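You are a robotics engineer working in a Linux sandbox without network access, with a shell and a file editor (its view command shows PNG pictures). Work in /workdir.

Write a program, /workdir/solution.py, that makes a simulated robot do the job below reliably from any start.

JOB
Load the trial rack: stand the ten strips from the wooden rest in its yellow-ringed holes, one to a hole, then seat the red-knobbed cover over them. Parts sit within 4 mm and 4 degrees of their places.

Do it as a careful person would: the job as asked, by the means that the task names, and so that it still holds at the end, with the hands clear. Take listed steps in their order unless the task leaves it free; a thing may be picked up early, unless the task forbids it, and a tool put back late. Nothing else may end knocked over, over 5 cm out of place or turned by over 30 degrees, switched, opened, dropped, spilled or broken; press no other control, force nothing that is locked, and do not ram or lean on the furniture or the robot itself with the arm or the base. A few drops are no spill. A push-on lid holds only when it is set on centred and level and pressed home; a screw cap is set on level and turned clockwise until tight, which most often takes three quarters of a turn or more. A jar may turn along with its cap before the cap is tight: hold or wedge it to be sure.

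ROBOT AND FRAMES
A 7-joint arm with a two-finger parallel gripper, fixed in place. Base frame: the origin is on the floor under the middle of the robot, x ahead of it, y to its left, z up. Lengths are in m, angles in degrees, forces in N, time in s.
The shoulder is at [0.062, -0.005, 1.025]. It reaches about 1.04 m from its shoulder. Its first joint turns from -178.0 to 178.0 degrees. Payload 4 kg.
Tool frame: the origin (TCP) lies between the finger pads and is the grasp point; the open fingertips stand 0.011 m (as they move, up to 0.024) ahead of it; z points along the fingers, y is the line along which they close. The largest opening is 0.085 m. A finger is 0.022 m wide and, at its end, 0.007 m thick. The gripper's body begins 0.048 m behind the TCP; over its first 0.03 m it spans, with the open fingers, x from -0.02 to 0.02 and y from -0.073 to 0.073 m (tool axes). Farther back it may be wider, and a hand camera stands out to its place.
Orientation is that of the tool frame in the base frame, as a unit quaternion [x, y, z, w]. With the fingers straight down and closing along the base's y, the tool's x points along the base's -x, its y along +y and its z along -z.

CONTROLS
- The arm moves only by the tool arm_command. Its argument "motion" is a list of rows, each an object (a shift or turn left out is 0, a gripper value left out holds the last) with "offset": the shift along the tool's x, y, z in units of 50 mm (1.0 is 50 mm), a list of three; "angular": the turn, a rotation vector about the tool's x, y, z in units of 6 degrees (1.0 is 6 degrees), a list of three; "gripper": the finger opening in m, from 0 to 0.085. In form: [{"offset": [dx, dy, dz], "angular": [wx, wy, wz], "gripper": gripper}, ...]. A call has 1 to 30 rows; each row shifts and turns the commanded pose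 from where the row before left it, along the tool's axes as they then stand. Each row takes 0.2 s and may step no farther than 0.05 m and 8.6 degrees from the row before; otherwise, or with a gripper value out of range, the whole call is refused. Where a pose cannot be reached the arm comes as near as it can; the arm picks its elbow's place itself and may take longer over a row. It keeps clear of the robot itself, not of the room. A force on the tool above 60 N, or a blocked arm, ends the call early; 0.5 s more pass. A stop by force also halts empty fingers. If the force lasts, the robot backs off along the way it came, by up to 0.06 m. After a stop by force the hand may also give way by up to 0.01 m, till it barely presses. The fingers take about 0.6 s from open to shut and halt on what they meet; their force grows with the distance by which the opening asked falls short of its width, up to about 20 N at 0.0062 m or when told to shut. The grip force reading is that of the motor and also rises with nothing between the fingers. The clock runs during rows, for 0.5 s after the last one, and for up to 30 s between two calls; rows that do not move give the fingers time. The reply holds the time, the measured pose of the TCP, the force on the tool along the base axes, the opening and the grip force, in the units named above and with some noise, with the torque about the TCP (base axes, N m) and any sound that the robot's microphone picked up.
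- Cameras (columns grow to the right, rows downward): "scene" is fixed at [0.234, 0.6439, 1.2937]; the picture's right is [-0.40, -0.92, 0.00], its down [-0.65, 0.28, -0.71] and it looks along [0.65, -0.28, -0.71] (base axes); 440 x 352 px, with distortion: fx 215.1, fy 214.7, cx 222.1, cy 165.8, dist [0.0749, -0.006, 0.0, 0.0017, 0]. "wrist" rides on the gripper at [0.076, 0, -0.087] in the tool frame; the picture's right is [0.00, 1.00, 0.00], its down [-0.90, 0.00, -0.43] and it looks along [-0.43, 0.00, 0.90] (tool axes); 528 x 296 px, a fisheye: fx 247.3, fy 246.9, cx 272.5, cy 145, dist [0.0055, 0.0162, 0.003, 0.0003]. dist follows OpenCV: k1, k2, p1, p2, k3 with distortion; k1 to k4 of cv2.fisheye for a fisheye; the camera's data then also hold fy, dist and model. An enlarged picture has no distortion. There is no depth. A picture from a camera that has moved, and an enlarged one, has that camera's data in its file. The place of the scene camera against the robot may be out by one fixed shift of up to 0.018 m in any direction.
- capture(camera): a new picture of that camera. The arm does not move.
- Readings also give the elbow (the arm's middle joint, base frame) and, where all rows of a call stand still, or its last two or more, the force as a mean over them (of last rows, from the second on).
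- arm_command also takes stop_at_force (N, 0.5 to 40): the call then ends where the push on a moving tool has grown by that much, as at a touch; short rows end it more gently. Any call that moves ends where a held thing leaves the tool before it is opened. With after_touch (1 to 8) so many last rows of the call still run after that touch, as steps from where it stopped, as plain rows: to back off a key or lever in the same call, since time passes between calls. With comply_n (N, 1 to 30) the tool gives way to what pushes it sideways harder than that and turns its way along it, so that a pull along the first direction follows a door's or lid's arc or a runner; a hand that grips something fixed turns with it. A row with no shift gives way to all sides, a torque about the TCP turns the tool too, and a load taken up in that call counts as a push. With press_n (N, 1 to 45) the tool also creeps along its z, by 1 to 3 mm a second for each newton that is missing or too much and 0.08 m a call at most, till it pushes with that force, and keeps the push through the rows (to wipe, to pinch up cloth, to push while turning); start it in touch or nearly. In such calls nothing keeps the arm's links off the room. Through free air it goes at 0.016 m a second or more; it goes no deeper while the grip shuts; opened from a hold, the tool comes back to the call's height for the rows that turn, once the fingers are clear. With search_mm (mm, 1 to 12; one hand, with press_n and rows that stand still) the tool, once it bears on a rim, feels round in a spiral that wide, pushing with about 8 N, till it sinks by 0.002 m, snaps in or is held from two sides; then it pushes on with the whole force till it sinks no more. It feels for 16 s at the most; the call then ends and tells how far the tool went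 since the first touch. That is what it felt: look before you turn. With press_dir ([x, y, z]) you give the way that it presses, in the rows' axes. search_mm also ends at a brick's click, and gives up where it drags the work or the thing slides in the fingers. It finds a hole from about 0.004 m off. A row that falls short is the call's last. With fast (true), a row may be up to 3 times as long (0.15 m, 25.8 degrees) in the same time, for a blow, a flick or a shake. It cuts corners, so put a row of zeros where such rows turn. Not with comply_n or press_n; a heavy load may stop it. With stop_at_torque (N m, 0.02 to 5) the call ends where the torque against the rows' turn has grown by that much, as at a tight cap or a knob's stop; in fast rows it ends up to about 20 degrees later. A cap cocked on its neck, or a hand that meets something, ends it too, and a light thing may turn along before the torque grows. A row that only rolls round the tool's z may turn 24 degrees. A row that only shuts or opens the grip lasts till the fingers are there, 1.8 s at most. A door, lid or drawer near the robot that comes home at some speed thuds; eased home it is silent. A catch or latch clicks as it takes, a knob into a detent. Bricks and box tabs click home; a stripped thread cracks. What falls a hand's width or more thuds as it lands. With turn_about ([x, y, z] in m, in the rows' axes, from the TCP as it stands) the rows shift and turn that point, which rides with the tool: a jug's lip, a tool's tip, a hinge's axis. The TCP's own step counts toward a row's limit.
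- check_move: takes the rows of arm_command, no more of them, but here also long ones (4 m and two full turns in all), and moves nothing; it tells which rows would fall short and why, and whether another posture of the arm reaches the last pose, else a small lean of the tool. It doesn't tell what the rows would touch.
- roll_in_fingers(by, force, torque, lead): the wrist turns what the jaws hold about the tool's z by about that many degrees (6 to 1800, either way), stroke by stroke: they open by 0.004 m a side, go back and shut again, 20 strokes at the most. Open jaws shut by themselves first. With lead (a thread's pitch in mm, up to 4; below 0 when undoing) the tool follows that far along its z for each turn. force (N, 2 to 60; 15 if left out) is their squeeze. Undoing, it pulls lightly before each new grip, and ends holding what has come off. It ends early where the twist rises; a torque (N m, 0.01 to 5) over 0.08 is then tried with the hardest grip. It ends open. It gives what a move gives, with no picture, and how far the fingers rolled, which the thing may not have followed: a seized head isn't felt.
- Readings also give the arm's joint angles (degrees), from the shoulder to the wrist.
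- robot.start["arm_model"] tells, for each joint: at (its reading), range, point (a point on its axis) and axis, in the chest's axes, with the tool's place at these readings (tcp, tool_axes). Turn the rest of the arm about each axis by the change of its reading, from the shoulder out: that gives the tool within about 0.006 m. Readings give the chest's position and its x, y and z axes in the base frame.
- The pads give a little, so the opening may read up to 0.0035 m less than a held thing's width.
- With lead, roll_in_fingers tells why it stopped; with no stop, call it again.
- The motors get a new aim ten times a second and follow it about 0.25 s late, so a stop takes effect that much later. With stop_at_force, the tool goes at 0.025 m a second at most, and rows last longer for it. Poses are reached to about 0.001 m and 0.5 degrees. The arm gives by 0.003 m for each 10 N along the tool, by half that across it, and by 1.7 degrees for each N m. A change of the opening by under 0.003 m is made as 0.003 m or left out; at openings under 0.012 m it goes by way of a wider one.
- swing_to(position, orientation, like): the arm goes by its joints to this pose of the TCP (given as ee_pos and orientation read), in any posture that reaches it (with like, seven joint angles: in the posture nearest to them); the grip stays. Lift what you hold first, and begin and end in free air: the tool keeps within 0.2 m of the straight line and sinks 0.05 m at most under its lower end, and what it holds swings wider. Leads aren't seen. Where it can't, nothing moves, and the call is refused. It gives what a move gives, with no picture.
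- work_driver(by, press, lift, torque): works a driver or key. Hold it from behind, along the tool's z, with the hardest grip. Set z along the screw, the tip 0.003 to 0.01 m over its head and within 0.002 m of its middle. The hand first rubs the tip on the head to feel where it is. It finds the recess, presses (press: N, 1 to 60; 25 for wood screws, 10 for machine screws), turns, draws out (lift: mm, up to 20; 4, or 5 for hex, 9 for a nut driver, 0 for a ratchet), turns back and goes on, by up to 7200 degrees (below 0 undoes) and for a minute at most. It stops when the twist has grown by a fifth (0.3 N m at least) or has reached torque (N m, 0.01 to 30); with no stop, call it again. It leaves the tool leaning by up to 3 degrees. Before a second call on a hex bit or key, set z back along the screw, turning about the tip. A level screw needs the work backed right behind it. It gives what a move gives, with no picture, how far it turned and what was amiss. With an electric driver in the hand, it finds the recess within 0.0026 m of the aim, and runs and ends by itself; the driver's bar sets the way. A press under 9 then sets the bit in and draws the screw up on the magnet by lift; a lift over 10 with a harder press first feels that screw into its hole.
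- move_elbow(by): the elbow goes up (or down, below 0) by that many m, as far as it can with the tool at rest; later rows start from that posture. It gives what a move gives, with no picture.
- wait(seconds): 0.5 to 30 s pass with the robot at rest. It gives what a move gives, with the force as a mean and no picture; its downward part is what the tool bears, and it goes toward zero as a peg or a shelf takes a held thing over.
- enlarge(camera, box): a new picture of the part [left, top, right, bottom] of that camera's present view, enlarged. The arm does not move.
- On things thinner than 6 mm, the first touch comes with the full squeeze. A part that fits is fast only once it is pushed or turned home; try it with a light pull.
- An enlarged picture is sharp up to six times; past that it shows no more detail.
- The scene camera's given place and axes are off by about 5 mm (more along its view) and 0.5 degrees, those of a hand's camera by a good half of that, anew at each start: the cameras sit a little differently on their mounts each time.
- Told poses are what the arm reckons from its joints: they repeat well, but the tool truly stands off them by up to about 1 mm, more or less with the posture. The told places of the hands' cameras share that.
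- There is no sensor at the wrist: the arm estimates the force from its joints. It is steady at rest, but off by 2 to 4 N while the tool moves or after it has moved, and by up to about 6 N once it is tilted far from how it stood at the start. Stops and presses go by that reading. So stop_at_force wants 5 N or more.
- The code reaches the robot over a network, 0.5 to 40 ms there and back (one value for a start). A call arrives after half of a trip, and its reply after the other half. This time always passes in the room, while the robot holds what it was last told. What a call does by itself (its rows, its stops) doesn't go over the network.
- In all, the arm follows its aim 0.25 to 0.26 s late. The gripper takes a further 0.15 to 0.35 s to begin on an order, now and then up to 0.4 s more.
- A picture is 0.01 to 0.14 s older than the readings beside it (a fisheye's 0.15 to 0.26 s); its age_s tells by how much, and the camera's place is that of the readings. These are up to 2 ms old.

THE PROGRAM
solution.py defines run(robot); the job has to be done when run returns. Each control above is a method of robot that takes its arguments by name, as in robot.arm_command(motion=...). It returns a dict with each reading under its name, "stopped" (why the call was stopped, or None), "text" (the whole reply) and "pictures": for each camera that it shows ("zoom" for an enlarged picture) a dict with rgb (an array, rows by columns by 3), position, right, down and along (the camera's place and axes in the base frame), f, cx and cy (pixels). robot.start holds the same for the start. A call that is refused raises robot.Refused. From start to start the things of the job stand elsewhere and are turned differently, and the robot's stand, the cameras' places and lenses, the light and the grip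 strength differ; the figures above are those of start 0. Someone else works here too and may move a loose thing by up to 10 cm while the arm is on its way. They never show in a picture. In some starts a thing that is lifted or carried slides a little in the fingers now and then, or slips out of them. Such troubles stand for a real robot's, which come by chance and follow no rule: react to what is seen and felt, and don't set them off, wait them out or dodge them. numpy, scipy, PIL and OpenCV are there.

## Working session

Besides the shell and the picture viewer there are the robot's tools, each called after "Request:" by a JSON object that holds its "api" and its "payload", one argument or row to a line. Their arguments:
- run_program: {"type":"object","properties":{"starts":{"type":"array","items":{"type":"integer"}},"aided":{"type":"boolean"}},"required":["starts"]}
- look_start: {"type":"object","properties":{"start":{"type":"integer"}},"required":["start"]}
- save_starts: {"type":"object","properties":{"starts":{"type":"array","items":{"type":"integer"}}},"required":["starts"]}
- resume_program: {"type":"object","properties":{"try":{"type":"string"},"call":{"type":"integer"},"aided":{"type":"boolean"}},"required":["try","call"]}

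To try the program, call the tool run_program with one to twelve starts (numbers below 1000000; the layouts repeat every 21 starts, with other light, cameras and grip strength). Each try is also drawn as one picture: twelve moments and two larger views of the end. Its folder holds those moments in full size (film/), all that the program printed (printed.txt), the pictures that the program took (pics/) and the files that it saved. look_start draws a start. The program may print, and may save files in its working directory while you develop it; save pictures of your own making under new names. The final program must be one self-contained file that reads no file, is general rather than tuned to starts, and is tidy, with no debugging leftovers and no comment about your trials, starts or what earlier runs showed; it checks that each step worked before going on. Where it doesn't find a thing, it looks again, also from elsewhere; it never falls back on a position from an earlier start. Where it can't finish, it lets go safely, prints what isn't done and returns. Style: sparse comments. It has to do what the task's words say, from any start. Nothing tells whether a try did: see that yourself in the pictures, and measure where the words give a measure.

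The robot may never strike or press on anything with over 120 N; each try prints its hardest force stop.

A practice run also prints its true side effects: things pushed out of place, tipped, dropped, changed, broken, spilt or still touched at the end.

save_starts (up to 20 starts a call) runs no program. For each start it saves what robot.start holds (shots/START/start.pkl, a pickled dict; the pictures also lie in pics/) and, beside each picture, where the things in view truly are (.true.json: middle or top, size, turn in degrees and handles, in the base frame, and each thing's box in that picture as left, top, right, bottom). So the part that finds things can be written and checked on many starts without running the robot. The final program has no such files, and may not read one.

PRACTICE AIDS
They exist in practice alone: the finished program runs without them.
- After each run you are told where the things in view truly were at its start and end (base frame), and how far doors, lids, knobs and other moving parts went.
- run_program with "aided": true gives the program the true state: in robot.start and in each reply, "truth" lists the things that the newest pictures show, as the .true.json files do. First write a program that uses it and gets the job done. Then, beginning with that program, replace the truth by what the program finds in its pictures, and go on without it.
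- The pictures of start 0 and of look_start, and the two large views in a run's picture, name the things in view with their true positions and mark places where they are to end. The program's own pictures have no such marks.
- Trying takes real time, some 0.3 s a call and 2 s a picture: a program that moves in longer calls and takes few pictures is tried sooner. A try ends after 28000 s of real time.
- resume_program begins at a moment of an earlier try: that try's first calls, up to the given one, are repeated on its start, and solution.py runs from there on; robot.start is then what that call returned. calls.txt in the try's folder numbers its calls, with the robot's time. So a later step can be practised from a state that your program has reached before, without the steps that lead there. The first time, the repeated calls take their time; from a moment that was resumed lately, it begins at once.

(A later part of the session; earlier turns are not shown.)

View /workdir/m1.png

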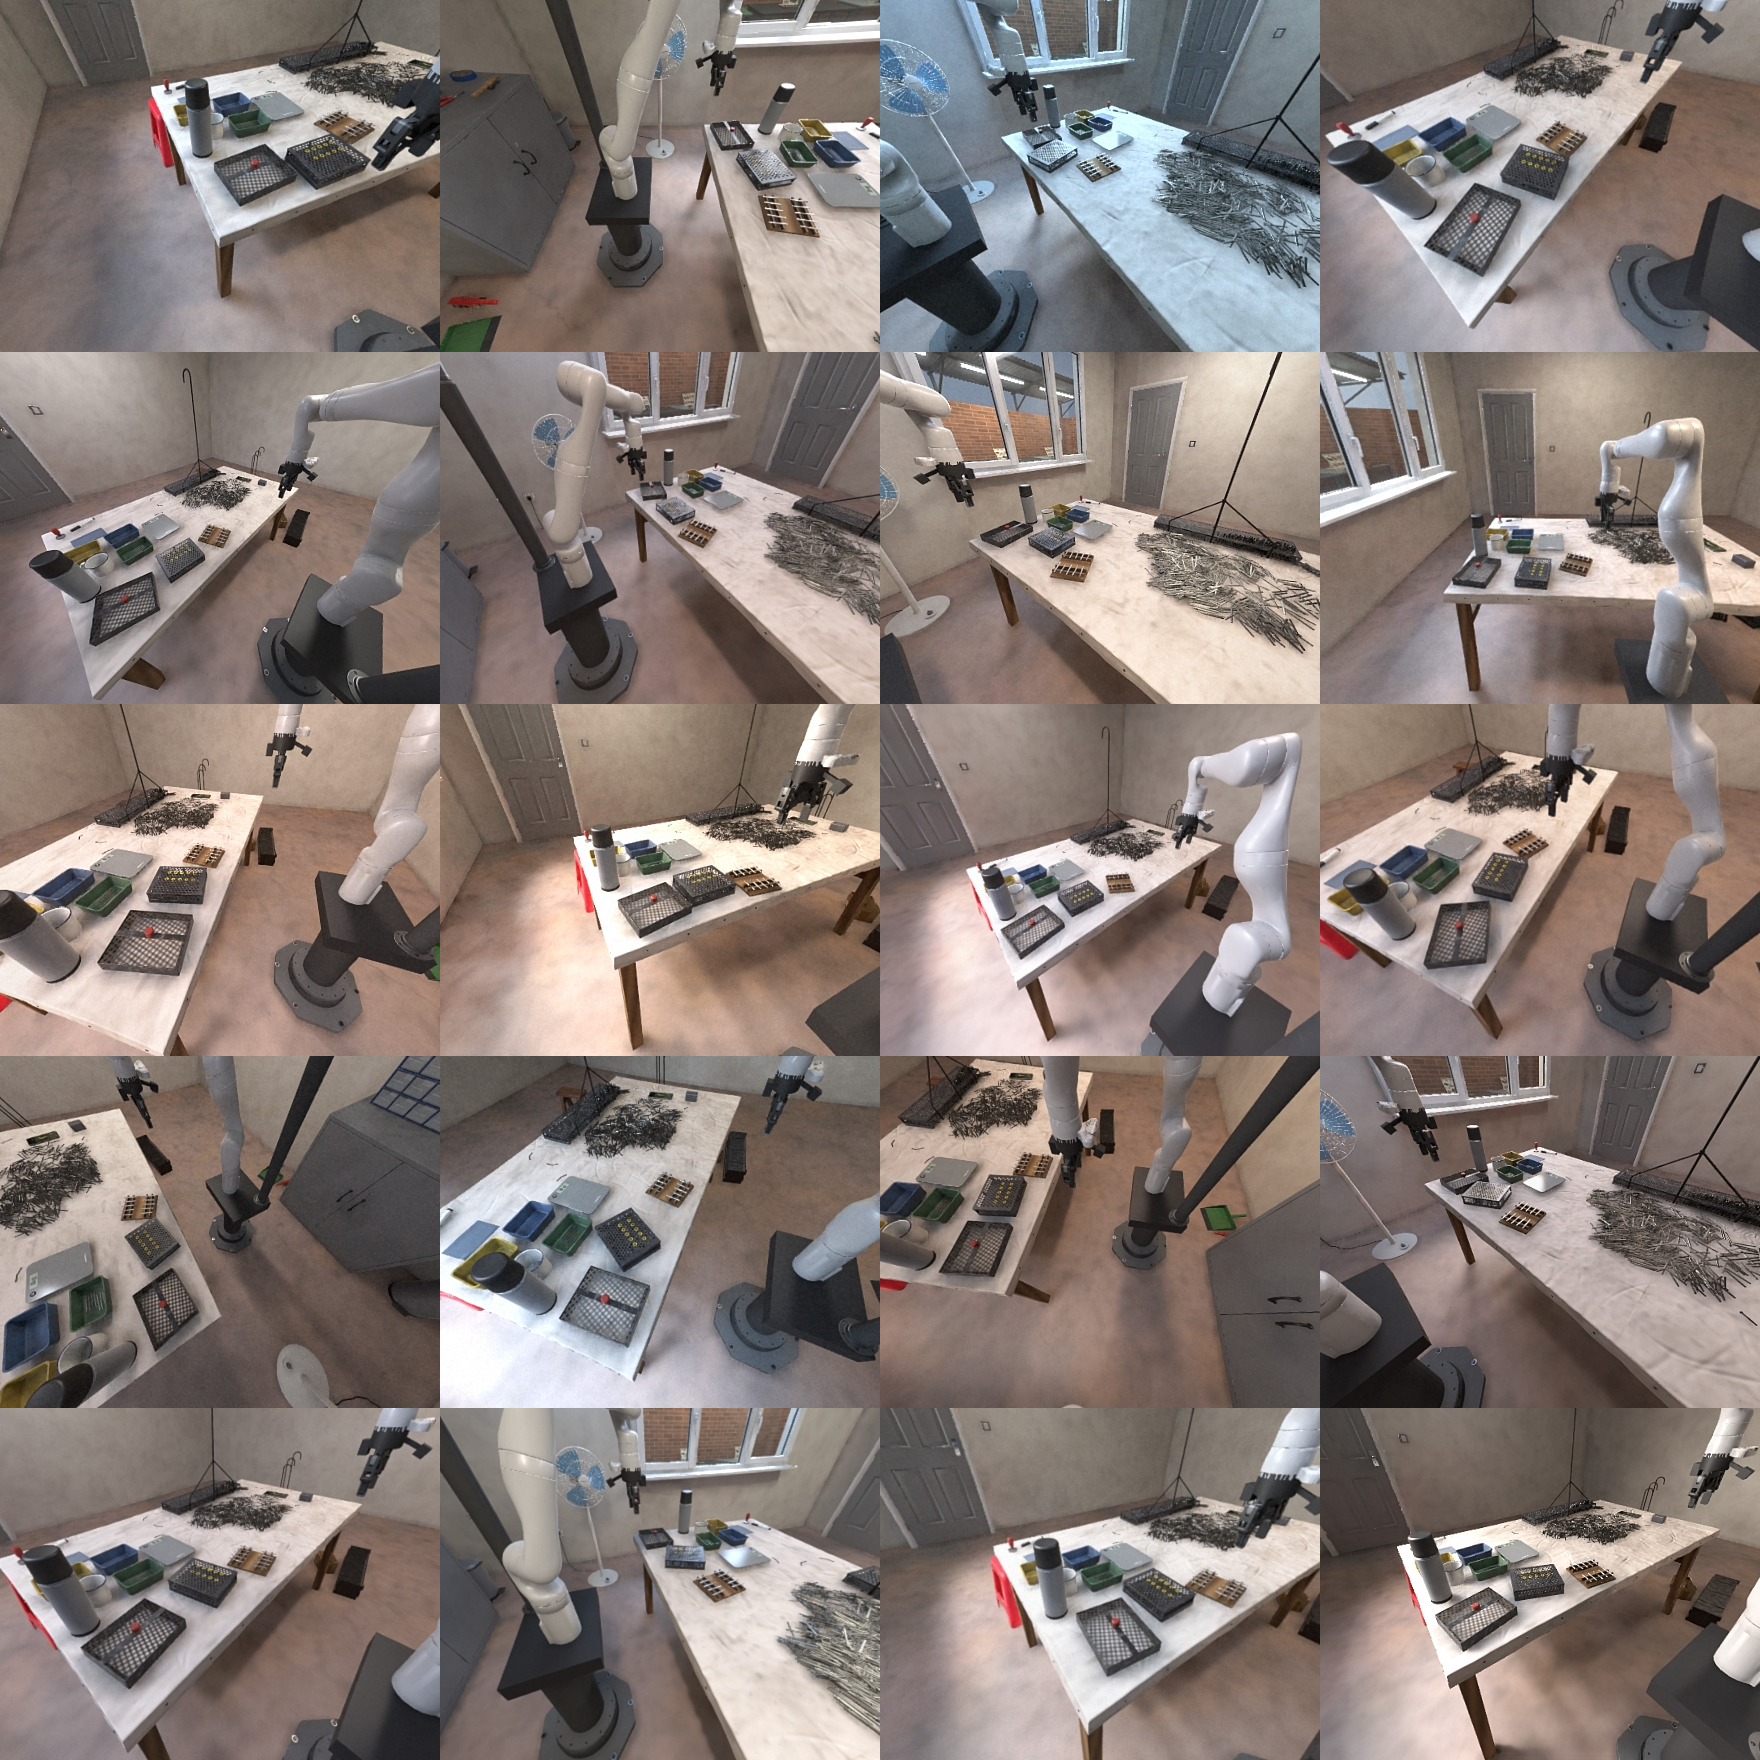

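View /workdir/m2.png

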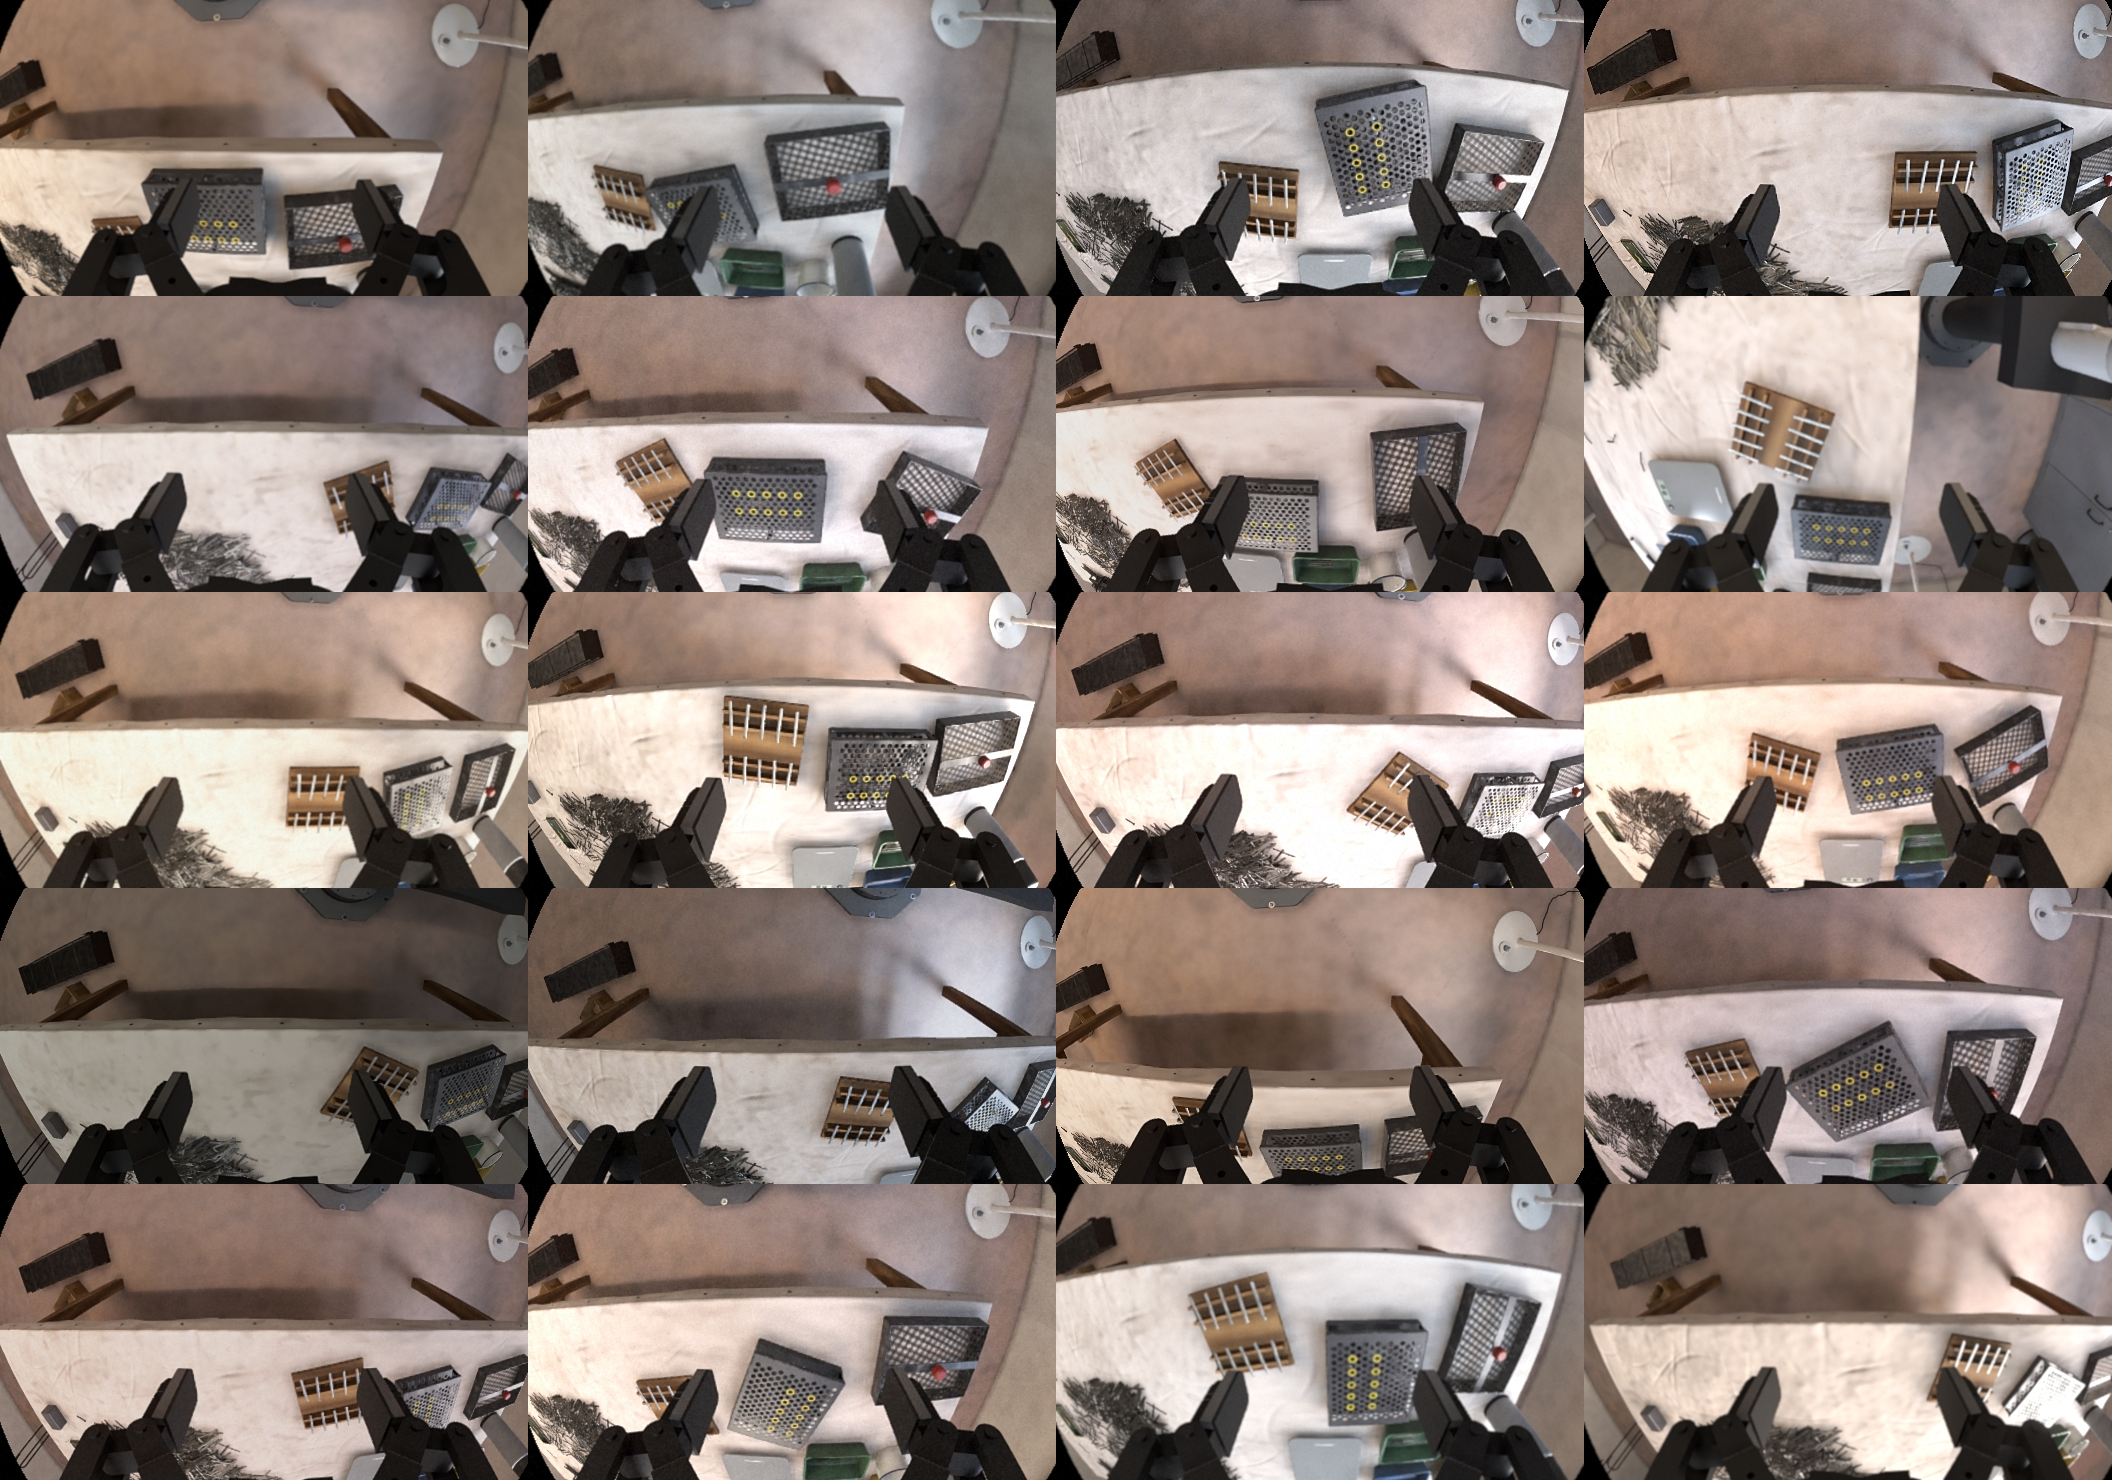

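```bash
cd /workdir; cat > t2.py <<'E'
import json,pickle,numpy as np
from scipy.spatial.transform import Rotation as Ro
np.set_printoptions(precision=4,suppress=True)
for i in range(20):
    s=pickle.load(open(f'shots/{i}/start.pkl','rb'))
    R=Ro.from_quat(s['orientation']).as_matrix(); p=np.array(s['ee_pos'])
    c=s['pictures']['wrist']
    print(i,R.T@(c['position']-p),R.T@c['right'],R.T@c['along'],c['f'],c['fy'],c['cx'],c['cy'],c['dist'],s['joint angles'])
E
python3 t2.py; cat shots/7/pics/000_wrist.true.json | head -c 1500; echo; cat shots/1/pics/000_scene.true.json | head -c 2500
```

```text
0 [ 0.0767  0.0004 -0.0867] [-0.0001  1.      0.0001] [-0.4297 -0.0003  0.903 ] 247.3 246.9 272.5 145.0 [0.0055 0.0162 0.003  0.0003] [16.7, 16.3, -24.7, 97.2, 7.2, 68.1, 136.9]
1 [ 0.0768  0.0006 -0.087 ] [0.001  1.     0.0015] [-0.4297 -0.001   0.903 ] 247.3 246.9 272.5 145.0 [0.0055 0.0162 0.003  0.0003] [36.4, 26.0, -5.0, 70.0, 2.2, 84.1, 139.0]
2 [ 0.077   0.0001 -0.0872] [0.0004 1.     0.    ] [-0.4307  0.0002  0.9025] 247.3 246.9 272.5 145.0 [0.0055 0.0162 0.003  0.0003] [-38.6, 25.3, -64.0, 91.7, 23.1, 77.6, 151.6]
3 [ 0.0765  0.0005 -0.0869] [0.0009 1.     0.0002] [-0.4308  0.0003  0.9024] 247.3 246.9 272.5 145.0 [0.0055 0.0162 0.003  0.0003] [6.9, 28.3, 41.1, 78.6, -18.4, 79.8, -146.1]
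4 [ 0.0768  0.0007 -0.087 ] [-0.0007  1.      0.0014] [-0.4301 -0.0015  0.9029] 247.3 246.9 272.5 145.0 [0.0055 0.0162 0.003  0.0003] [-1.4, 13.8, 35.5, 85.1, -8.1, 83.6, -142.9]
5 [ 0.0768  0.0005 -0.0869] [-0.0003  1.      0.0011] [-0.4314 -0.0011  0.9021] 247.3 246.9 272.5 145.0 [0.0055 0.0162 0.003  0.0003] [5.8, 25.3, -34.8, 81.7, 14.4, 77.5, 138.9]
6 [ 0.0769  0.0006 -0.087 ] [0.001 1.    0.   ] [-0.4299  0.0004  0.9029] 247.3 246.9 272.5 145.0 [0.0055 0.0162 0.003  0.0003] [35.8, 25.9, -3.9, 71.3, 1.7, 82.8, 140.4]
7 [ 0.0771  0.0005 -0.0869] [-0.0002  1.      0.002 ] [-0.4296 -0.0018  0.9031] 247.3 246.9 272.5 145.0 [0.0055 0.0162 0.003  0.0003] [-69.6, 18.2, 11.2, 80.2, -3.6, 82.1, -99.5]
8 [ 0.0768  0.0003 -0.0873] [-0.001   1.     -0.0001] [-0.4313 -0.0003  0.9022] 247.3 246.9 272.5 145.0 [0.0055 0.0162 0.003  0.0003] [-1.9, 13.7, 33.4, 85.0, -7.5, 83.6, -144.6]
9 [ 0.0766  0.0003 -0.0873] [-0.0008  1.      0.0001] [-0.4298 -0.0003  0.903 ] 247.3 246.9 272.5 145.0 [0.0055 0.0162 0.003  0.0003] [-43.2, 40.0, -93.0, 85.6, 40.2, 95.2, 133.7]
10 [ 0.0768  0.0006 -0.087 ] [-0.      1.     -0.0012] [-0.4303  0.0011  0.9027] 247.3 246.9 272.5 145.0 [0.0055 0.0162 0.003  0.0003] [-30.3, 26.0, 17.2, 70.5, -7.5, 84.5, -133.5]
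11 [ 0.077   0.0002 -0.0869] [-0.0011  1.     -0.0005] [-0.431   0.      0.9024] 247.3 246.9 272.5 145.0 [0.0055 0.0162 0.003  0.0003] [-39.9, 35.3, -88.6, 81.6, 35.6, 96.1, 136.0]
12 [ 0.0769  0.0004 -0.0874] [ 0.0007  1.     -0.0006] [-0.43    0.0008  0.9028] 247.3 246.9 272.5 145.0 [0.0055 0.0162 0.003  0.0003] [-48.7, 15.8, 1.0, 89.0, -0.3, 75.3, -130.2]
13 [ 0.0767  0.0006 -0.0872] [-0.0006  1.     -0.0003] [-0.4295  0.      0.9031] 247.3 246.9 272.5 145.0 [0.0055 0.0162 0.003  0.0003] [-48.3, 14.1, 1.4, 90.0, -0.4, 75.9, -130.1]
14 [ 0.0768  0.0006 -0.087 ] [-0.0001  1.      0.0007] [-0.4296 -0.0008  0.9031] 247.3 246.9 272.5 145.0 [0.0055 0.0162 0.003  0.0003] [16.8, 15.7, -24.5, 97.0, 6.9, 68.7, 137.1]
15 [ 0.0769  0.0002 -0.0873] [ 0.0003  1.     -0.0001] [-0.4306  0.0002  0.9026] 247.3 246.9 272.5 145.0 [0.0055 0.0162 0.003  0.0003] [32.8, 26.7, -6.9, 75.5, 3.2, 78.0, 140.4]
16 [ 0.0768  0.0003 -0.087 ] [0.0001 1.     0.001 ] [-0.4312 -0.0009  0.9023] 247.3 246.9 272.5 145.0 [0.0055 0.0162 0.003  0.0003] [-46.4, 16.6, 0.4, 81.3, -0.1, 82.1, -133.1]
17 [ 0.0769  0.0002 -0.0871] [-0.0003  1.      0.0005] [-0.4303 -0.0006  0.9027] 247.3 246.9 272.5 145.0 [0.0055 0.0162 0.003  0.0003] [42.1, 20.3, -3.2, 82.8, 1.1, 77.0, 134.6]
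18 [ 0.0769  0.0008 -0.087 ] [-0.0004  1.     -0.0004] [-0.4304  0.0002  0.9026] 247.3 246.9 272.5 145.0 [0.0055 0.0162 0.003  0.0003] [-35.4, 24.9, -64.1, 90.6, 22.7, 78.9, 148.9]
19 [ 0.0768  0.0008 -0.087 ] [0.0006 1.     0.0006] [-0.4282 -0.0003  0.9037] 247.3 246.9 272.5 145.0 [0.0055 0.0162 0.003  0.0003] [-26.5, 12.9, 16.3, 87.9, -3.7, 79.6, -136.9]
{"time_s": 0.0, "things": [{"name": "trial rack", "centre": [0.486, -0.47, 0.775], "size": [0.2, 0.16, 0.05], "yaw": 84.0, "tilt": 0, "foot_top_z": [0.75, 0.8], "box": [206, 198, 308, 269]}, {"name": "test strip", "centre": [0.327, -0.553, 0.779], "size": [0.064, 0.005, 0.002], "yaw": -111.0, "tilt": 0, "foot_top_z": [0.778, 0.78], "box": [191, 172, 224, 185]}, {"name": "test strip", "centre": [0.301, -0.541, 0.779], "size": [0.064, 0.005, 0.002], "yaw": -114.0, "tilt": 0, "foot_top_z": [0.778, 0.78], "box": [196, 158, 230, 174]}, {"name": "test strip", "centre": [0.277, -0.527, 0.779], "size": [0.064, 0.005, 0.002], "yaw": -113.0, "tilt": 0, "foot_top_z": [0.778, 0.78], "box": [201, 146, 236, 161]}, {"name": "test strip", "centre": [0.25, -0.519, 0.779], "size": [0.064, 0.005, 0.002], "yaw": -115.0, "tilt": 0, "foot_top_z": [0.778, 0.78], "box": [205, 131, 240, 149]}, {"name": "test strip", "centre": [0.225, -0.506, 0.779], "size": [0.064, 0.005, 0.002], "yaw": -109.0, "tilt": 0, "foot_top_z": [0.778, 0.78], "box": [210, 119, 247, 134]}, {"name": "test strip", "centre": [0.289, -0.644, 0.779], "size": [0.064, 0.005, 0.002], "yaw": -114.0, "tilt": 0, "foot_top_z": [0.778, 0.78], "box": [145, 152, 175, 166]}, {"name": "test strip", "centre": [0.263, -0.633, 0.779], "size": [0.064, 0.005, 0.002], "yaw": -110.0, "tilt": 0, "foot_top_z": [0.778, 0.78], "box": [147, 140, 179, 153]}, {"name": "test strip", "centre": [0.237,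 -0.624, 0.779], "size": [0.064, 0.005, 0.002], "yaw": -110
{"time_s": 0.0, "things": [{"name": "trial rack", "centre": [0.692, 0.111, 0.775], "size": [0.2, 0.16, 0.05], "yaw": 102.0, "tilt": 0, "foot_top_z": [0.75, 0.8], "box": [296, 147, 357, 191]}, {"name": "test strip", "centre": [0.66, -0.055, 0.779], "size": [0.064, 0.005, 0.002], "yaw": -6.0, "tilt": 0, "foot_top_z": [0.778, 0.78]}, {"name": "test strip", "centre": [0.654, -0.083, 0.779], "size": [0.064, 0.005, 0.002], "yaw": -9.0, "tilt": 0, "foot_top_z": [0.778, 0.78], "box": [324, 201, 341, 205]}, {"name": "test strip", "centre": [0.648, -0.11, 0.779], "size": [0.064, 0.005, 0.002], "yaw": -9.0, "tilt": 0, "foot_top_z": [0.778, 0.78], "box": [325, 208, 343, 212]}, {"name": "test strip", "centre": [0.646, -0.138, 0.779], "size": [0.064, 0.005, 0.002], "yaw": -11.0, "tilt": 0, "foot_top_z": [0.778, 0.78], "box": [327, 214, 346, 218]}, {"name": "test strip", "centre": [0.64, -0.166, 0.779], "size": [0.064, 0.005, 0.002], "yaw": -5.0, "tilt": 0, "foot_top_z": [0.778, 0.78], "box": [329, 221, 348, 225]}, {"name": "test strip", "centre": [0.758, -0.069, 0.779], "size": [0.064, 0.005, 0.002], "yaw": -9.0, "tilt": 0, "foot_top_z": [0.778, 0.78], "box": [349, 199, 368, 203]}, {"name": "test strip", "centre": [0.753, -0.096, 0.779], "size": [0.064, 0.005, 0.002], "yaw": -5.0, "tilt": 0, "foot_top_z": [0.778, 0.78], "box": [352, 205, 370, 208]}, {"name": "test strip", "centre": [0.752, -0.124, 0.779], "size": [0.064, 0.005, 0.002], "yaw": -6.0, "tilt": 0, "foot_top_z": [0.778, 0.78], "box": [355, 212, 375, 215]}, {"name": "test strip", "centre": [0.745, -0.152, 0.779], "size": [0.064, 0.005, 0.002], "yaw": -8.0, "tilt": 0, "foot_top_z": [0.778, 0.78], "box": [357, 219, 377, 223]}, {"name": "test strip", "centre": [0.743,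 -0.18, 0.779], "size": [0.064, 0.005, 0.002], "yaw": -10.0, "tilt": 0, "foot_top_z": [0.778, 0.78], "box": [360, 226, 382, 230]}, {"name": "trial cover", "centre": [0.606, 0.37, 0.782], "size": [0.21, 0.17, 0.065], "yaw": 98.0, "tilt": 0, "foot_top_z": [0.75, 0.815], "box": [269, 120, 315, 151]}, {"name": "flask cup", "centre": [0.82, 0.425, 0.982], "size": [0.074, 0.072, 0.066], "yaw": 90.0, "tilt": 0, "foot_top_z": [0.949, 1.015], "box": [333, 83, 356, 103]}, {"name": "vacuum flask", "centre": [0.82, 0.425, 0.876], "size": [0.076, 0.076, 0.253], "yaw": 90.0, "tilt": 0, "foot_top_z": [0.75, 1.003], "box": [317, 97, 349, 135]}]}
```

Request:
{"api": "save_starts", "payload": {
  "starts": [20,21,28,42,49]
}}

```text
shots/20: start.pkl, pics/000_scene.true.json, pics/000_wrist.true.json
shots/21: start.pkl, pics/000_scene.true.json, pics/000_wrist.true.json
shots/28: start.pkl, pics/000_scene.true.json, pics/000_wrist.true.json
shots/42: start.pkl, pics/000_scene.true.json, pics/000_wrist.true.json
shots/49: start.pkl, pics/000_scene.true.json, pics/000_wrist.true.json
```

```bash
cd /workdir; cat > lib0.py <<'E'
import numpy as np, cv2, pickle
from scipy.spatial.transform import Rotation as Ro
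np.set_printoptions(precision=4,suppress=True)
def down(yaw, pitch=0.0):
    # yaw: heading of tool -x ; pitch>0 leans fingers toward heading
    R=np.diag([-1.,1,-1])
    return Ro.from_euler('z',yaw,degrees=True).as_matrix()@Ro.from_euler('y',-pitch,degrees=True).as_matrix()@R
class Arm:
    def __init__(s,robot):
        s.r=robot; s.last=robot.start
        s.p=np.array(robot.start['ee_pos']); s.R=Ro.from_quat(robot.start['orientation']).as_matrix()
    def rows(s,p,R,step=0.04,ang=8,grip=None):
        d=np.array(p)-s.p; w=Ro.from_matrix(s.R.T@R).as_rotvec()
        n=int(max(1,np.ceil(np.linalg.norm(d)/step),np.ceil(np.degrees(np.linalg.norm(w))/ang)))
        out=[];Rc=s.R
        for i in range(n):
            row={'offset':list(map(float,Rc.T@d/n/0.05)),'angular':list(map(float,np.degrees(w)/n/6))}
            if grip is not None: row['gripper']=grip
            out.append(row); Rc=Rc@Ro.from_rotvec(w/n).as_matrix()
        return out
    def go(s,p,R=None,step=0.04,grip=None,**kw):
        if R is None: R=s.R
        rows=s.rows(p,R,step,grip=grip)
        for i in range(0,len(rows),30):
            s.last=s.r.arm_command(motion=rows[i:i+30],**kw)
        s.p=np.array(p,float); s.R=R
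        mp=np.array(s.last['ee_pos']); mR=Ro.from_quat(s.last['orientation']).as_matrix()
        print('go',s.p,'err mm',(mp-s.p)*1e3,np.degrees(Ro.from_matrix(R.T@mR).as_rotvec()),s.last['stopped'],s.last['clock'],s.last['joint angles'],list(s.last.get('pictures',{})))
        return s.last
E
cat lib0.py > solution.py; cat >> solution.py <<'E'
def run(robot):
    a=Arm(robot)
    print(robot.start.keys()); print(robot.start['truth'])
    rest=np.array([0.685,-0.1,0.778]); rack=np.array([0.561,0.116,0.8]); cov=np.array([0.611,0.353,0.8])
    def look(t,yaw,pitch,dist,box=None):
        R=down(yaw,pitch)
        al=R@np.array([-0.43,0,0.903]); cp=t-al*dist
        p=cp-R@np.array([0.0768,0,-0.087])
        r=a.go(p,R)
        print(r['text'])
        r=robot.capture(camera='wrist')
        r=robot.enlarge(camera='wrist',box=[160,20,384,200])
        print(r['text']); print({k:{a:(b.shape if a=='rgb' else b) for a,b in v.items()} for k,v in r['pictures'].items()})
    look(rest,-6,-25,0.25)
    look(rest,-6,0,0.2)
    look(rest+[0,0,0.0],-96,20,0.22)
    a.go(a.p+[0,0,0.1])
    look(rack,0,-25,0.25)
    look(rack,0,20,0.22)
    a.go(a.p+[0,0,0.1])
    look(cov,0,-25,0.25)
    look(cov,0,20,0.22)
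    print(a.last['truth'])
E
```

```text
(no output)
```

Request:
{"api": "run_program", "payload": {
  "starts": [2],
  "aided": true
}}

```text
start 2: the program ran to its end; ended at 20 s after 23 calls; force stops 0; side effects: none; picture: runs/004_start2/film.png
truly, at the start (base frame, m): trial rack middle [0.561, 0.116, 0.775], turned -167.0 degrees; test strip middle [0.642, -0.039, 0.779], turned -4.0 degrees; test strip middle [0.638, -0.067, 0.779], turned -7.0 degrees; test strip middle [0.632, -0.094, 0.779], turned -6.0 degrees; test strip middle [0.627, -0.15, 0.779], turned -3.0 degrees; test strip middle [0.741, -0.049, 0.779], turned -7.0 degrees; test strip middle [0.737, -0.077, 0.779], turned -3.0 degrees; test strip middle [0.737, -0.105, 0.779], turned -4.0 degrees; trial cover middle [0.611, 0.353, 0.782], turned -95.0 degrees; wooden rest middle [0.685, -0.1, 0.764], turned -96.0 degrees
truly, at the end (base frame, m): trial rack middle [0.561, 0.116, 0.775], turned -167.0 degrees; test strip middle [0.642, -0.039, 0.779], turned -4.0 degrees; test strip middle [0.638, -0.067, 0.779], turned -7.0 degrees; test strip middle [0.632, -0.094, 0.779], turned -6.0 degrees; test strip middle [0.632, -0.122, 0.779], turned -9.0 degrees; test strip middle [0.627, -0.15, 0.779], turned -3.0 degrees; test strip middle [0.741, -0.049, 0.779], turned -7.0 degrees; test strip middle [0.737, -0.077, 0.779], turned -3.0 degrees; test strip middle [0.737, -0.105, 0.779], turned -4.0 degrees; test strip middle [0.731, -0.132, 0.779], turned -6.0 degrees; test strip middle [0.73, -0.16, 0.779], turned -8.0 degrees; trial cover middle [0.611, 0.353, 0.782], turned -95.0 degrees; vacuum flask middle [0.77, 0.475, 0.876], turned 90.0 degrees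; flask cup middle [0.77, 0.475, 0.982], turned 90.0 degrees; top-up tub middle [0.83, 0.25, 0.775], turned 88.0 degrees; enamel mug middle [0.865, 0.41, 0.79], turned 50.0 degrees
5 ]), 'right': array([-0.0225,  0.9997, -0.0061]), 'down': array([0.5834, 0.018 , 0.812 ]), 'along': array([ 0.8119,  0.0147, -0.5837]), 'f': 494.6, 'cx': 265.2, 'cy': 351.3, 'age_s': 0.183, 'rgb': (528, 528, 3)}}
[{'name': 'trial rack', 'centre': [0.561, 0.116, 0.775], 'size': [0.2, 0.16, 0.05], 'yaw': -167.0, 'tilt': 0, 'foot_top_z': [0.75, 0.8]}, {'name': 'test strip', 'centre': [0.642, -0.039, 0.779], 'size': [0.064, 0.005, 0.002], 'yaw': -4.0, 'tilt': 0, 'foot_top_z': [0.778, 0.78]}, {'name': 'test strip', 'centre': [0.638, -0.067, 0.779], 'size': [0.064, 0.005, 0.002], 'yaw': -7.0, 'tilt': 0, 'foot_top_z': [0.778, 0.78]}, {'name': 'test strip', 'centre': [0.632, -0.094, 0.779], 'size': [0.064, 0.005, 0.002], 'yaw': -6.0, 'tilt': 0, 'foot_top_z': [0.778, 0.78]}, {'name': 'test strip', 'centre': [0.632, -0.122, 0.779], 'size': [0.064, 0.005, 0.002], 'yaw': -9.0, 'tilt': 0, 'foot_top_z': [0.778, 0.78]}, {'name': 'test strip', 'centre': [0.627, -0.15, 0.779], 'size': [0.064, 0.005, 0.002], 'yaw': -3.0, 'tilt': 0, 'foot_top_z': [0.778, 0.78]}, {'name': 'test strip', 'centre': [0.741, -0.049, 0.779], 'size': [0.064, 0.005, 0.002], 'yaw': -7.0, 'tilt': 0, 'foot_top_z': [0.778, 0.78]}, {'name': 'test strip', 'centre': [0.737, -0.077, 0.779], 'size': [0.064, 0.005, 0.002], 'yaw': -3.0, 'tilt': 0, 'foot_top_z': [0.778, 0.78]}, {'name': 'test strip', 'centre': [0.737, -0.105, 0.779], 'size': [0.064, 0.005, 0.002], 'yaw': -4.0, 'tilt': 0, 'foot_top_z': [0.778, 0.78]}, {'name': 'test strip', 'centre': [0.731, -0.132, 0.779], 'size': [0.064, 0.005, 0.002], 'yaw': -6.0, 'tilt': 0, 'foot_top_z': [0.778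, 0.78]}, {'name': 'test strip', 'centre': [0.73, -0.16, 0.779], 'size': [0.064, 0.005, 0.002], 'yaw': -8.0, 'tilt': 0, 'foot_top_z': [0.778, 0.78]}, {'name': 'trial cover', 'centre': [0.611, 0.353, 0.782], 'size': [0.21, 0.17, 0.065], 'yaw': -95.0, 'tilt': 0, 'foot_top_z': [0.75, 0.815]}, {'name': 'vacuum flask', 'centre': [0.77, 0.475, 0.876], 'size': [0.076, 0.076, 0.253], 'yaw': 90.0, 'tilt': 0, 'foot_top_z': [0.75, 1.003]}, {'name': 'flask cup', 'centre': [0.77, 0.475, 0.982], 'size': [0.074, 0.072, 0.066], 'yaw': 90.0, 'tilt': 0, 'foot_top_z': [0.949, 1.015]}, {'name': 'top-up tub', 'centre': [0.83, 0.25, 0.775], 'size': [0.15, 0.105, 0.05], 'yaw': 88.0, 'tilt': 0, 'foot_top_z': [0.75, 0.8]}, {'name': 'enamel mug', 'centre': [0.865, 0.41, 0.79], 'size': [0.118, 0.086, 0.08], 'yaw': 50.0, 'tilt': 0, 'foot_top_z': [0.75, 0.83], 'handles': [[0.901, 0.454, 0.801]]}]
```

```bash
cd /workdir/runs/004_start2; ls . pics; cut -c1-400 printed.txt | head -70; cat calls.txt
```

```text
.:
calls.txt
film
film.png
pics
printed.txt
solution.py

pics:
000_scene.json
000_scene.png
000_wrist.json
000_wrist.png
002_wrist.json
002_wrist.png
003_zoom.json
003_zoom.png
005_wrist.json
005_wrist.png
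006_zoom.json
006_zoom.png
009_wrist.json
009_wrist.png
010_zoom.json
010_zoom.png
013_wrist.json
013_wrist.png
014_zoom.json
014_zoom.png
017_wrist.json
017_wrist.png
018_zoom.json
018_zoom.png
021_wrist.json
021_wrist.png
022_zoom.json
022_zoom.png
025_wrist.json
025_wrist.png
026_zoom.json
026_zoom.png
dict_keys(['stopped', 'text', 'clock', 'ee_pos', 'orientation', 'wrist_force', 'ft_torque', 'finger_gap', 'gripper_force', 'joint angles', 'elbow', 'chest position', 'chest axes', 'truth', 'pictures', 'arm_model'])
[{'name': 'trial rack', 'centre': [0.561, 0.116, 0.775], 'size': [0.2, 0.16, 0.05], 'yaw': -167.0, 'tilt': 0, 'foot_top_z': [0.75, 0.8]}, {'name': 'test strip', 'centre': [0.642, -0.039, 0.779], 'size': [0.064, 0.005, 0.002], 'yaw': -4.0, 'tilt': 0, 'foot_top_z': [0.778, 0.78]}, {'name': 'test strip', 'centre': [0.638, -0.067, 0.779], 'size': [0.064, 0.005, 0.002], 'yaw': -7.0, 'tilt': 0, 'foot_to
go [ 0.7156 -0.1032  0.9167] err mm [-64.0458  34.121   28.0754] [ 0.1949 -6.3156 -1.6778] None 2.3 [-11.6, 68.3, -43.9, 17.0, 38.6, 117.6, 174.9] []
clock: 2.3
ee_pos: [0.6516, -0.0691, 0.9448]
orientation: [0.037, 0.986, 0.01, -0.162]
wrist_force: [0.6, -0.5, -0.1]
ft_torque: [0.25, 0.33, 0.18]
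finger_gap: 0.0853
gripper_force: 0.1
joint angles: [-11.6, 68.3, -43.9, 17.0, 38.6, 117.6, 174.9]
elbow: [0.44, -0.0849, 1.1842]
out of reach, approached as far as the arm can: row 7 (row 7: joint 6, 7 at its end (1 is at the shoulder); short by 0.039 m and 3.0 degrees)
joints allow a turn about the tool's z of: [360.0, 0.0]
chest position: [-0.0, 0.0, 1.0249]
chest axes: [[1.0, 0.0, 0.0], [0.0, 1.0, 0.0], [0.0, 0.0, 1.0]]
2.00 times; it has an f, cx and cy of its own
{'zoom': {'position': array([ 0.6066, -0.066 ,  1.0519]), 'right': array([0.0755, 0.9972, 0.0066]), 'down': array([ 0.9897, -0.0758,  0.1209]), 'along': array([ 0.1211, -0.0025, -0.9927]), 'f': 494.6, 'cx': 265.2, 'cy': 351.3, 'age_s': 0.183, 'rgb': (528, 528, 3)}}
go [ 0.6759 -0.099   0.8716] err mm [-58.7504  33.1383  24.7   ] [-0.3299 -6.2947 -1.1792] None 4.1 [-35.9, 49.7, -56.2, 81.2, 45.1, 65.7, 149.8] []
clock: 4.1
ee_pos: [0.6171, -0.0659, 0.8963]
orientation: [0.042, 0.998, 0.0, 0.055]
wrist_force: [0.1, -1.1, -2.3]
ft_torque: [0.46, 0.12, 0.05]
finger_gap: 0.0853
gripper_force: 0.0
joint angles: [-35.9, 49.7, -56.2, 81.2, 45.1, 65.7, 149.8]
elbow: [0.3129, -0.193, 1.301]
joints allow a turn about the tool's z of: [360.0, -30.0]
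chest position: [-0.0, 0.0, 1.0249]
chest axes: [[1.0, 0.0, 0.0], [0.0, 1.0, 0.0], [0.0, 0.0, 1.0]]
2.00 times; it has an f, cx and cy of its own
{'zoom': {'position': array([ 0.5315, -0.0589,  0.9745]), 'right': array([0.0832, 0.9965, 0.0049]), 'down': array([ 0.847 , -0.0734,  0.5265]), 'along': array([ 0.525 , -0.0396, -0.8502]), 'f': 494.6, 'cx': 265.2, 'cy': 351.3, 'age_s': 0.195, 'rgb': (528, 528, 3)}}
go [ 0.6907 -0.0454  0.8768] err mm [-60.8403  33.1843  25.6619] [-6.5873  0.1732  0.8496] None 7.1 [-4.1, 44.3, -26.1, 76.4, 42.0, 69.7, 51.2] []
clock: 7.1
ee_pos: [0.6299, -0.0122, 0.9025]
orientation: [0.729, 0.66, -0.089, 0.158]
wrist_force: [-0.4, -1.0, 1.5]
ft_torque: [0.4, 0.12, 0.18]
finger_gap: 0.0853
gripper_force: 0.0
joint angles: [-4.1, 44.3, -26.1, 76.4, 42.0, 69.7, 51.2]
elbow: [0.3499, -0.0271, 1.328]
joints allow a turn about the tool's z of: [290.0, -130.0]
chest position: [-0.0, 0.0, 1.0249]
chest axes: [[1.0, 0.0, 0.0], [0.0, 1.0, 0.0], [0.0, 0.0, 1.0]]
2.00 times; it has an f, cx and cy of its own
{'zoom': {'position': array([0.6326, 0.0898, 0.9577]), 'right': array([ 0.9903, -0.0788,  0.1137]), 'down': array([-0.1365, -0.6924,  0.7085]), 'along': array([ 0.0228, -0.7172, -0.6965]), 'f': 494.6, 'cx': 265.2, 'cy': 351.3, 'age_s': 0.187, 'rgb': (528, 528, 3)}}
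go [ 0.6907 -0.0454  0.9768] err mm [-71.6403  34.3843  24.7619] [-6.6921  0.2557  0.7035] None 8.2 [-4.5, 37.5, -27.8, 69.5, 37.8, 81.0, 58.3] []
go [0.5918 0.116  0.9387] err mm [-70.5146  31.1     13.0754] [ 0.8329 -6.6969 -1.1075] None 11.4 [-8.7, 52.8, -56.9, 64.7, 30.9, 96.6, 140.2] []
clock: 11.4
ee_pos: [0.5213, 0.1471, 0.9518]
orientation: [-0.011, 0.987, -0.005, -0.159]
wrist_force: [1.9, -0.5, -2.2]
ft_torque: [0.22, 0.43, -0.07]
finger_gap: 0.0853
gripper_force: 0.0
joint angles: [-8.7, 52.8, -56.9, 64.7, 30.9, 96.6, 140.2]
elbow: [0.387, -0.058, 1.2839]
joints allow a turn about the tool's z of: [360.0, -50.0]
chest position: [-0.0, 0.0, 1.0249]
chest axes: [[1.0, 0.0, 0.0], [0.0, 1.0, 0.0], [0.0, 0.0, 1.0]]
2.00 times; it has an f, cx and cy of its own
{'zoom': {'position': array([0.4755, 0.1473, 1.0584]), 'right': array([-0.0226,  0.9997, -0.007 ]), 'down': array([0.9919, 0.0232, 0.1252]), 'along': array([ 0.1254, -0.0041, -0.9921]), 'f': 494.6, 'cx': 265.2, 'cy': 351.3, 'age_s': 0.19, 'rgb': (528, 528, 3)}}
go [0.5061 0.116  0.8988] err mm [-65.9835  29.       3.4619] [-0.126  -6.4873 -1.3753] None 13.3 [-7.1, 19.7, -46.5, 129.6, 68.3, 31.2, 87.6] []
clock: 13.3
ee_pos: [0.4401, 0.145, 0.9023]
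orientation: [-0.012, 0.973, -0.001, 0.229]
wrist_force: [2.6, 1.2, -0.8]
ft_torque: [0.25, 0.42, 0.07]
1 2.3 s arm_command
2 2.3 s capture
3 2.3 s enlarge
4 4.1 s arm_command
5 4.1 s capture
6 4.2 s enlarge
7 7.1 s arm_command
8 7.1 s capture
9 7.1 s enlarge
10 8.2 s arm_command
11 11.4 s arm_command
12 11.4 s capture
13 11.4 s enlarge
14 13.3 s arm_command
15 13.3 s capture
16 13.4 s enlarge
17 14.5 s arm_command
18 17.5 s arm_command
19 17.5 s capture
20 17.5 s enlarge
21 19.8 s arm_command
22 19.8 s capture
23 19.8 s enlarge
```

View /workdir/runs/004_start2/film.png

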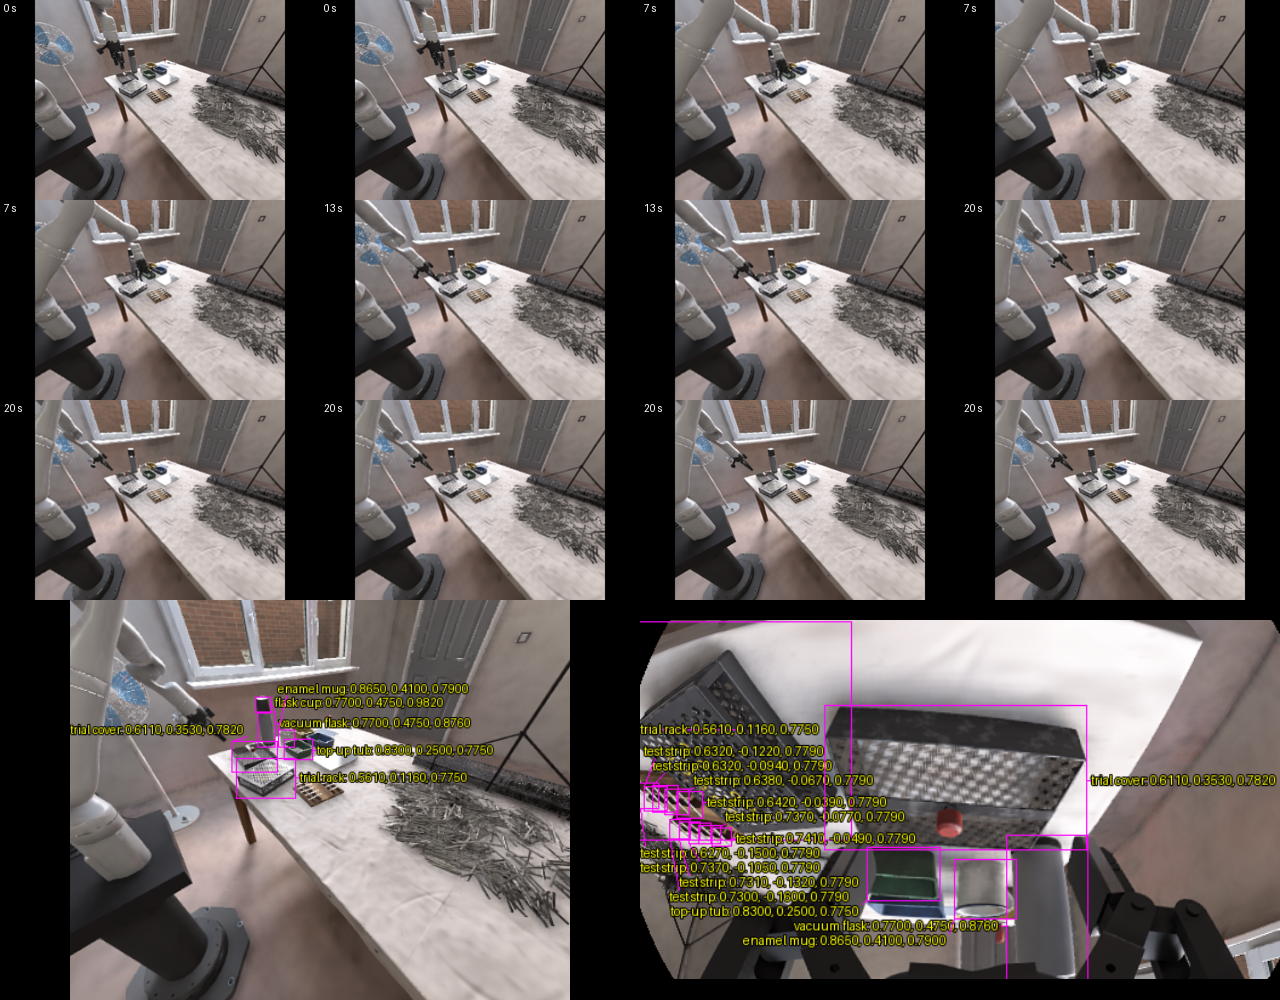

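```bash
cd /workdir; cat > mont.py <<'E'
import sys,cv2,numpy as np
out=sys.argv[1]; cols=int(sys.argv[2]); sc=float(sys.argv[3]); fs=sys.argv[4:]
ims=[cv2.imread(f) for f in fs]
h=max(i.shape[0] for i in ims); w=max(i.shape[1] for i in ims)
T=[]
for f,i in zip(fs,ims):
    t=np.zeros((h,w,3),np.uint8); t[:i.shape[0],:i.shape[1]]=i
    t=cv2.resize(t,None,fx=sc,fy=sc,interpolation=cv2.INTER_AREA if sc<1 else cv2.INTER_CUBIC)
    cv2.putText(t,'/'.join(f.split('/')[-3::2])[-28:],(2,12),0,0.42,(0,255,255),1); T.append(t)
while len(T)%cols: T.append(T[0]*0)
cv2.imwrite(out,np.vstack([np.hstack(T[i:i+cols]) for i in range(0,len(T),cols)]))
E
python3 mont.py m1.png 3 1 runs/004_start2/pics/*zoom.png
```

```text
(no output)
```

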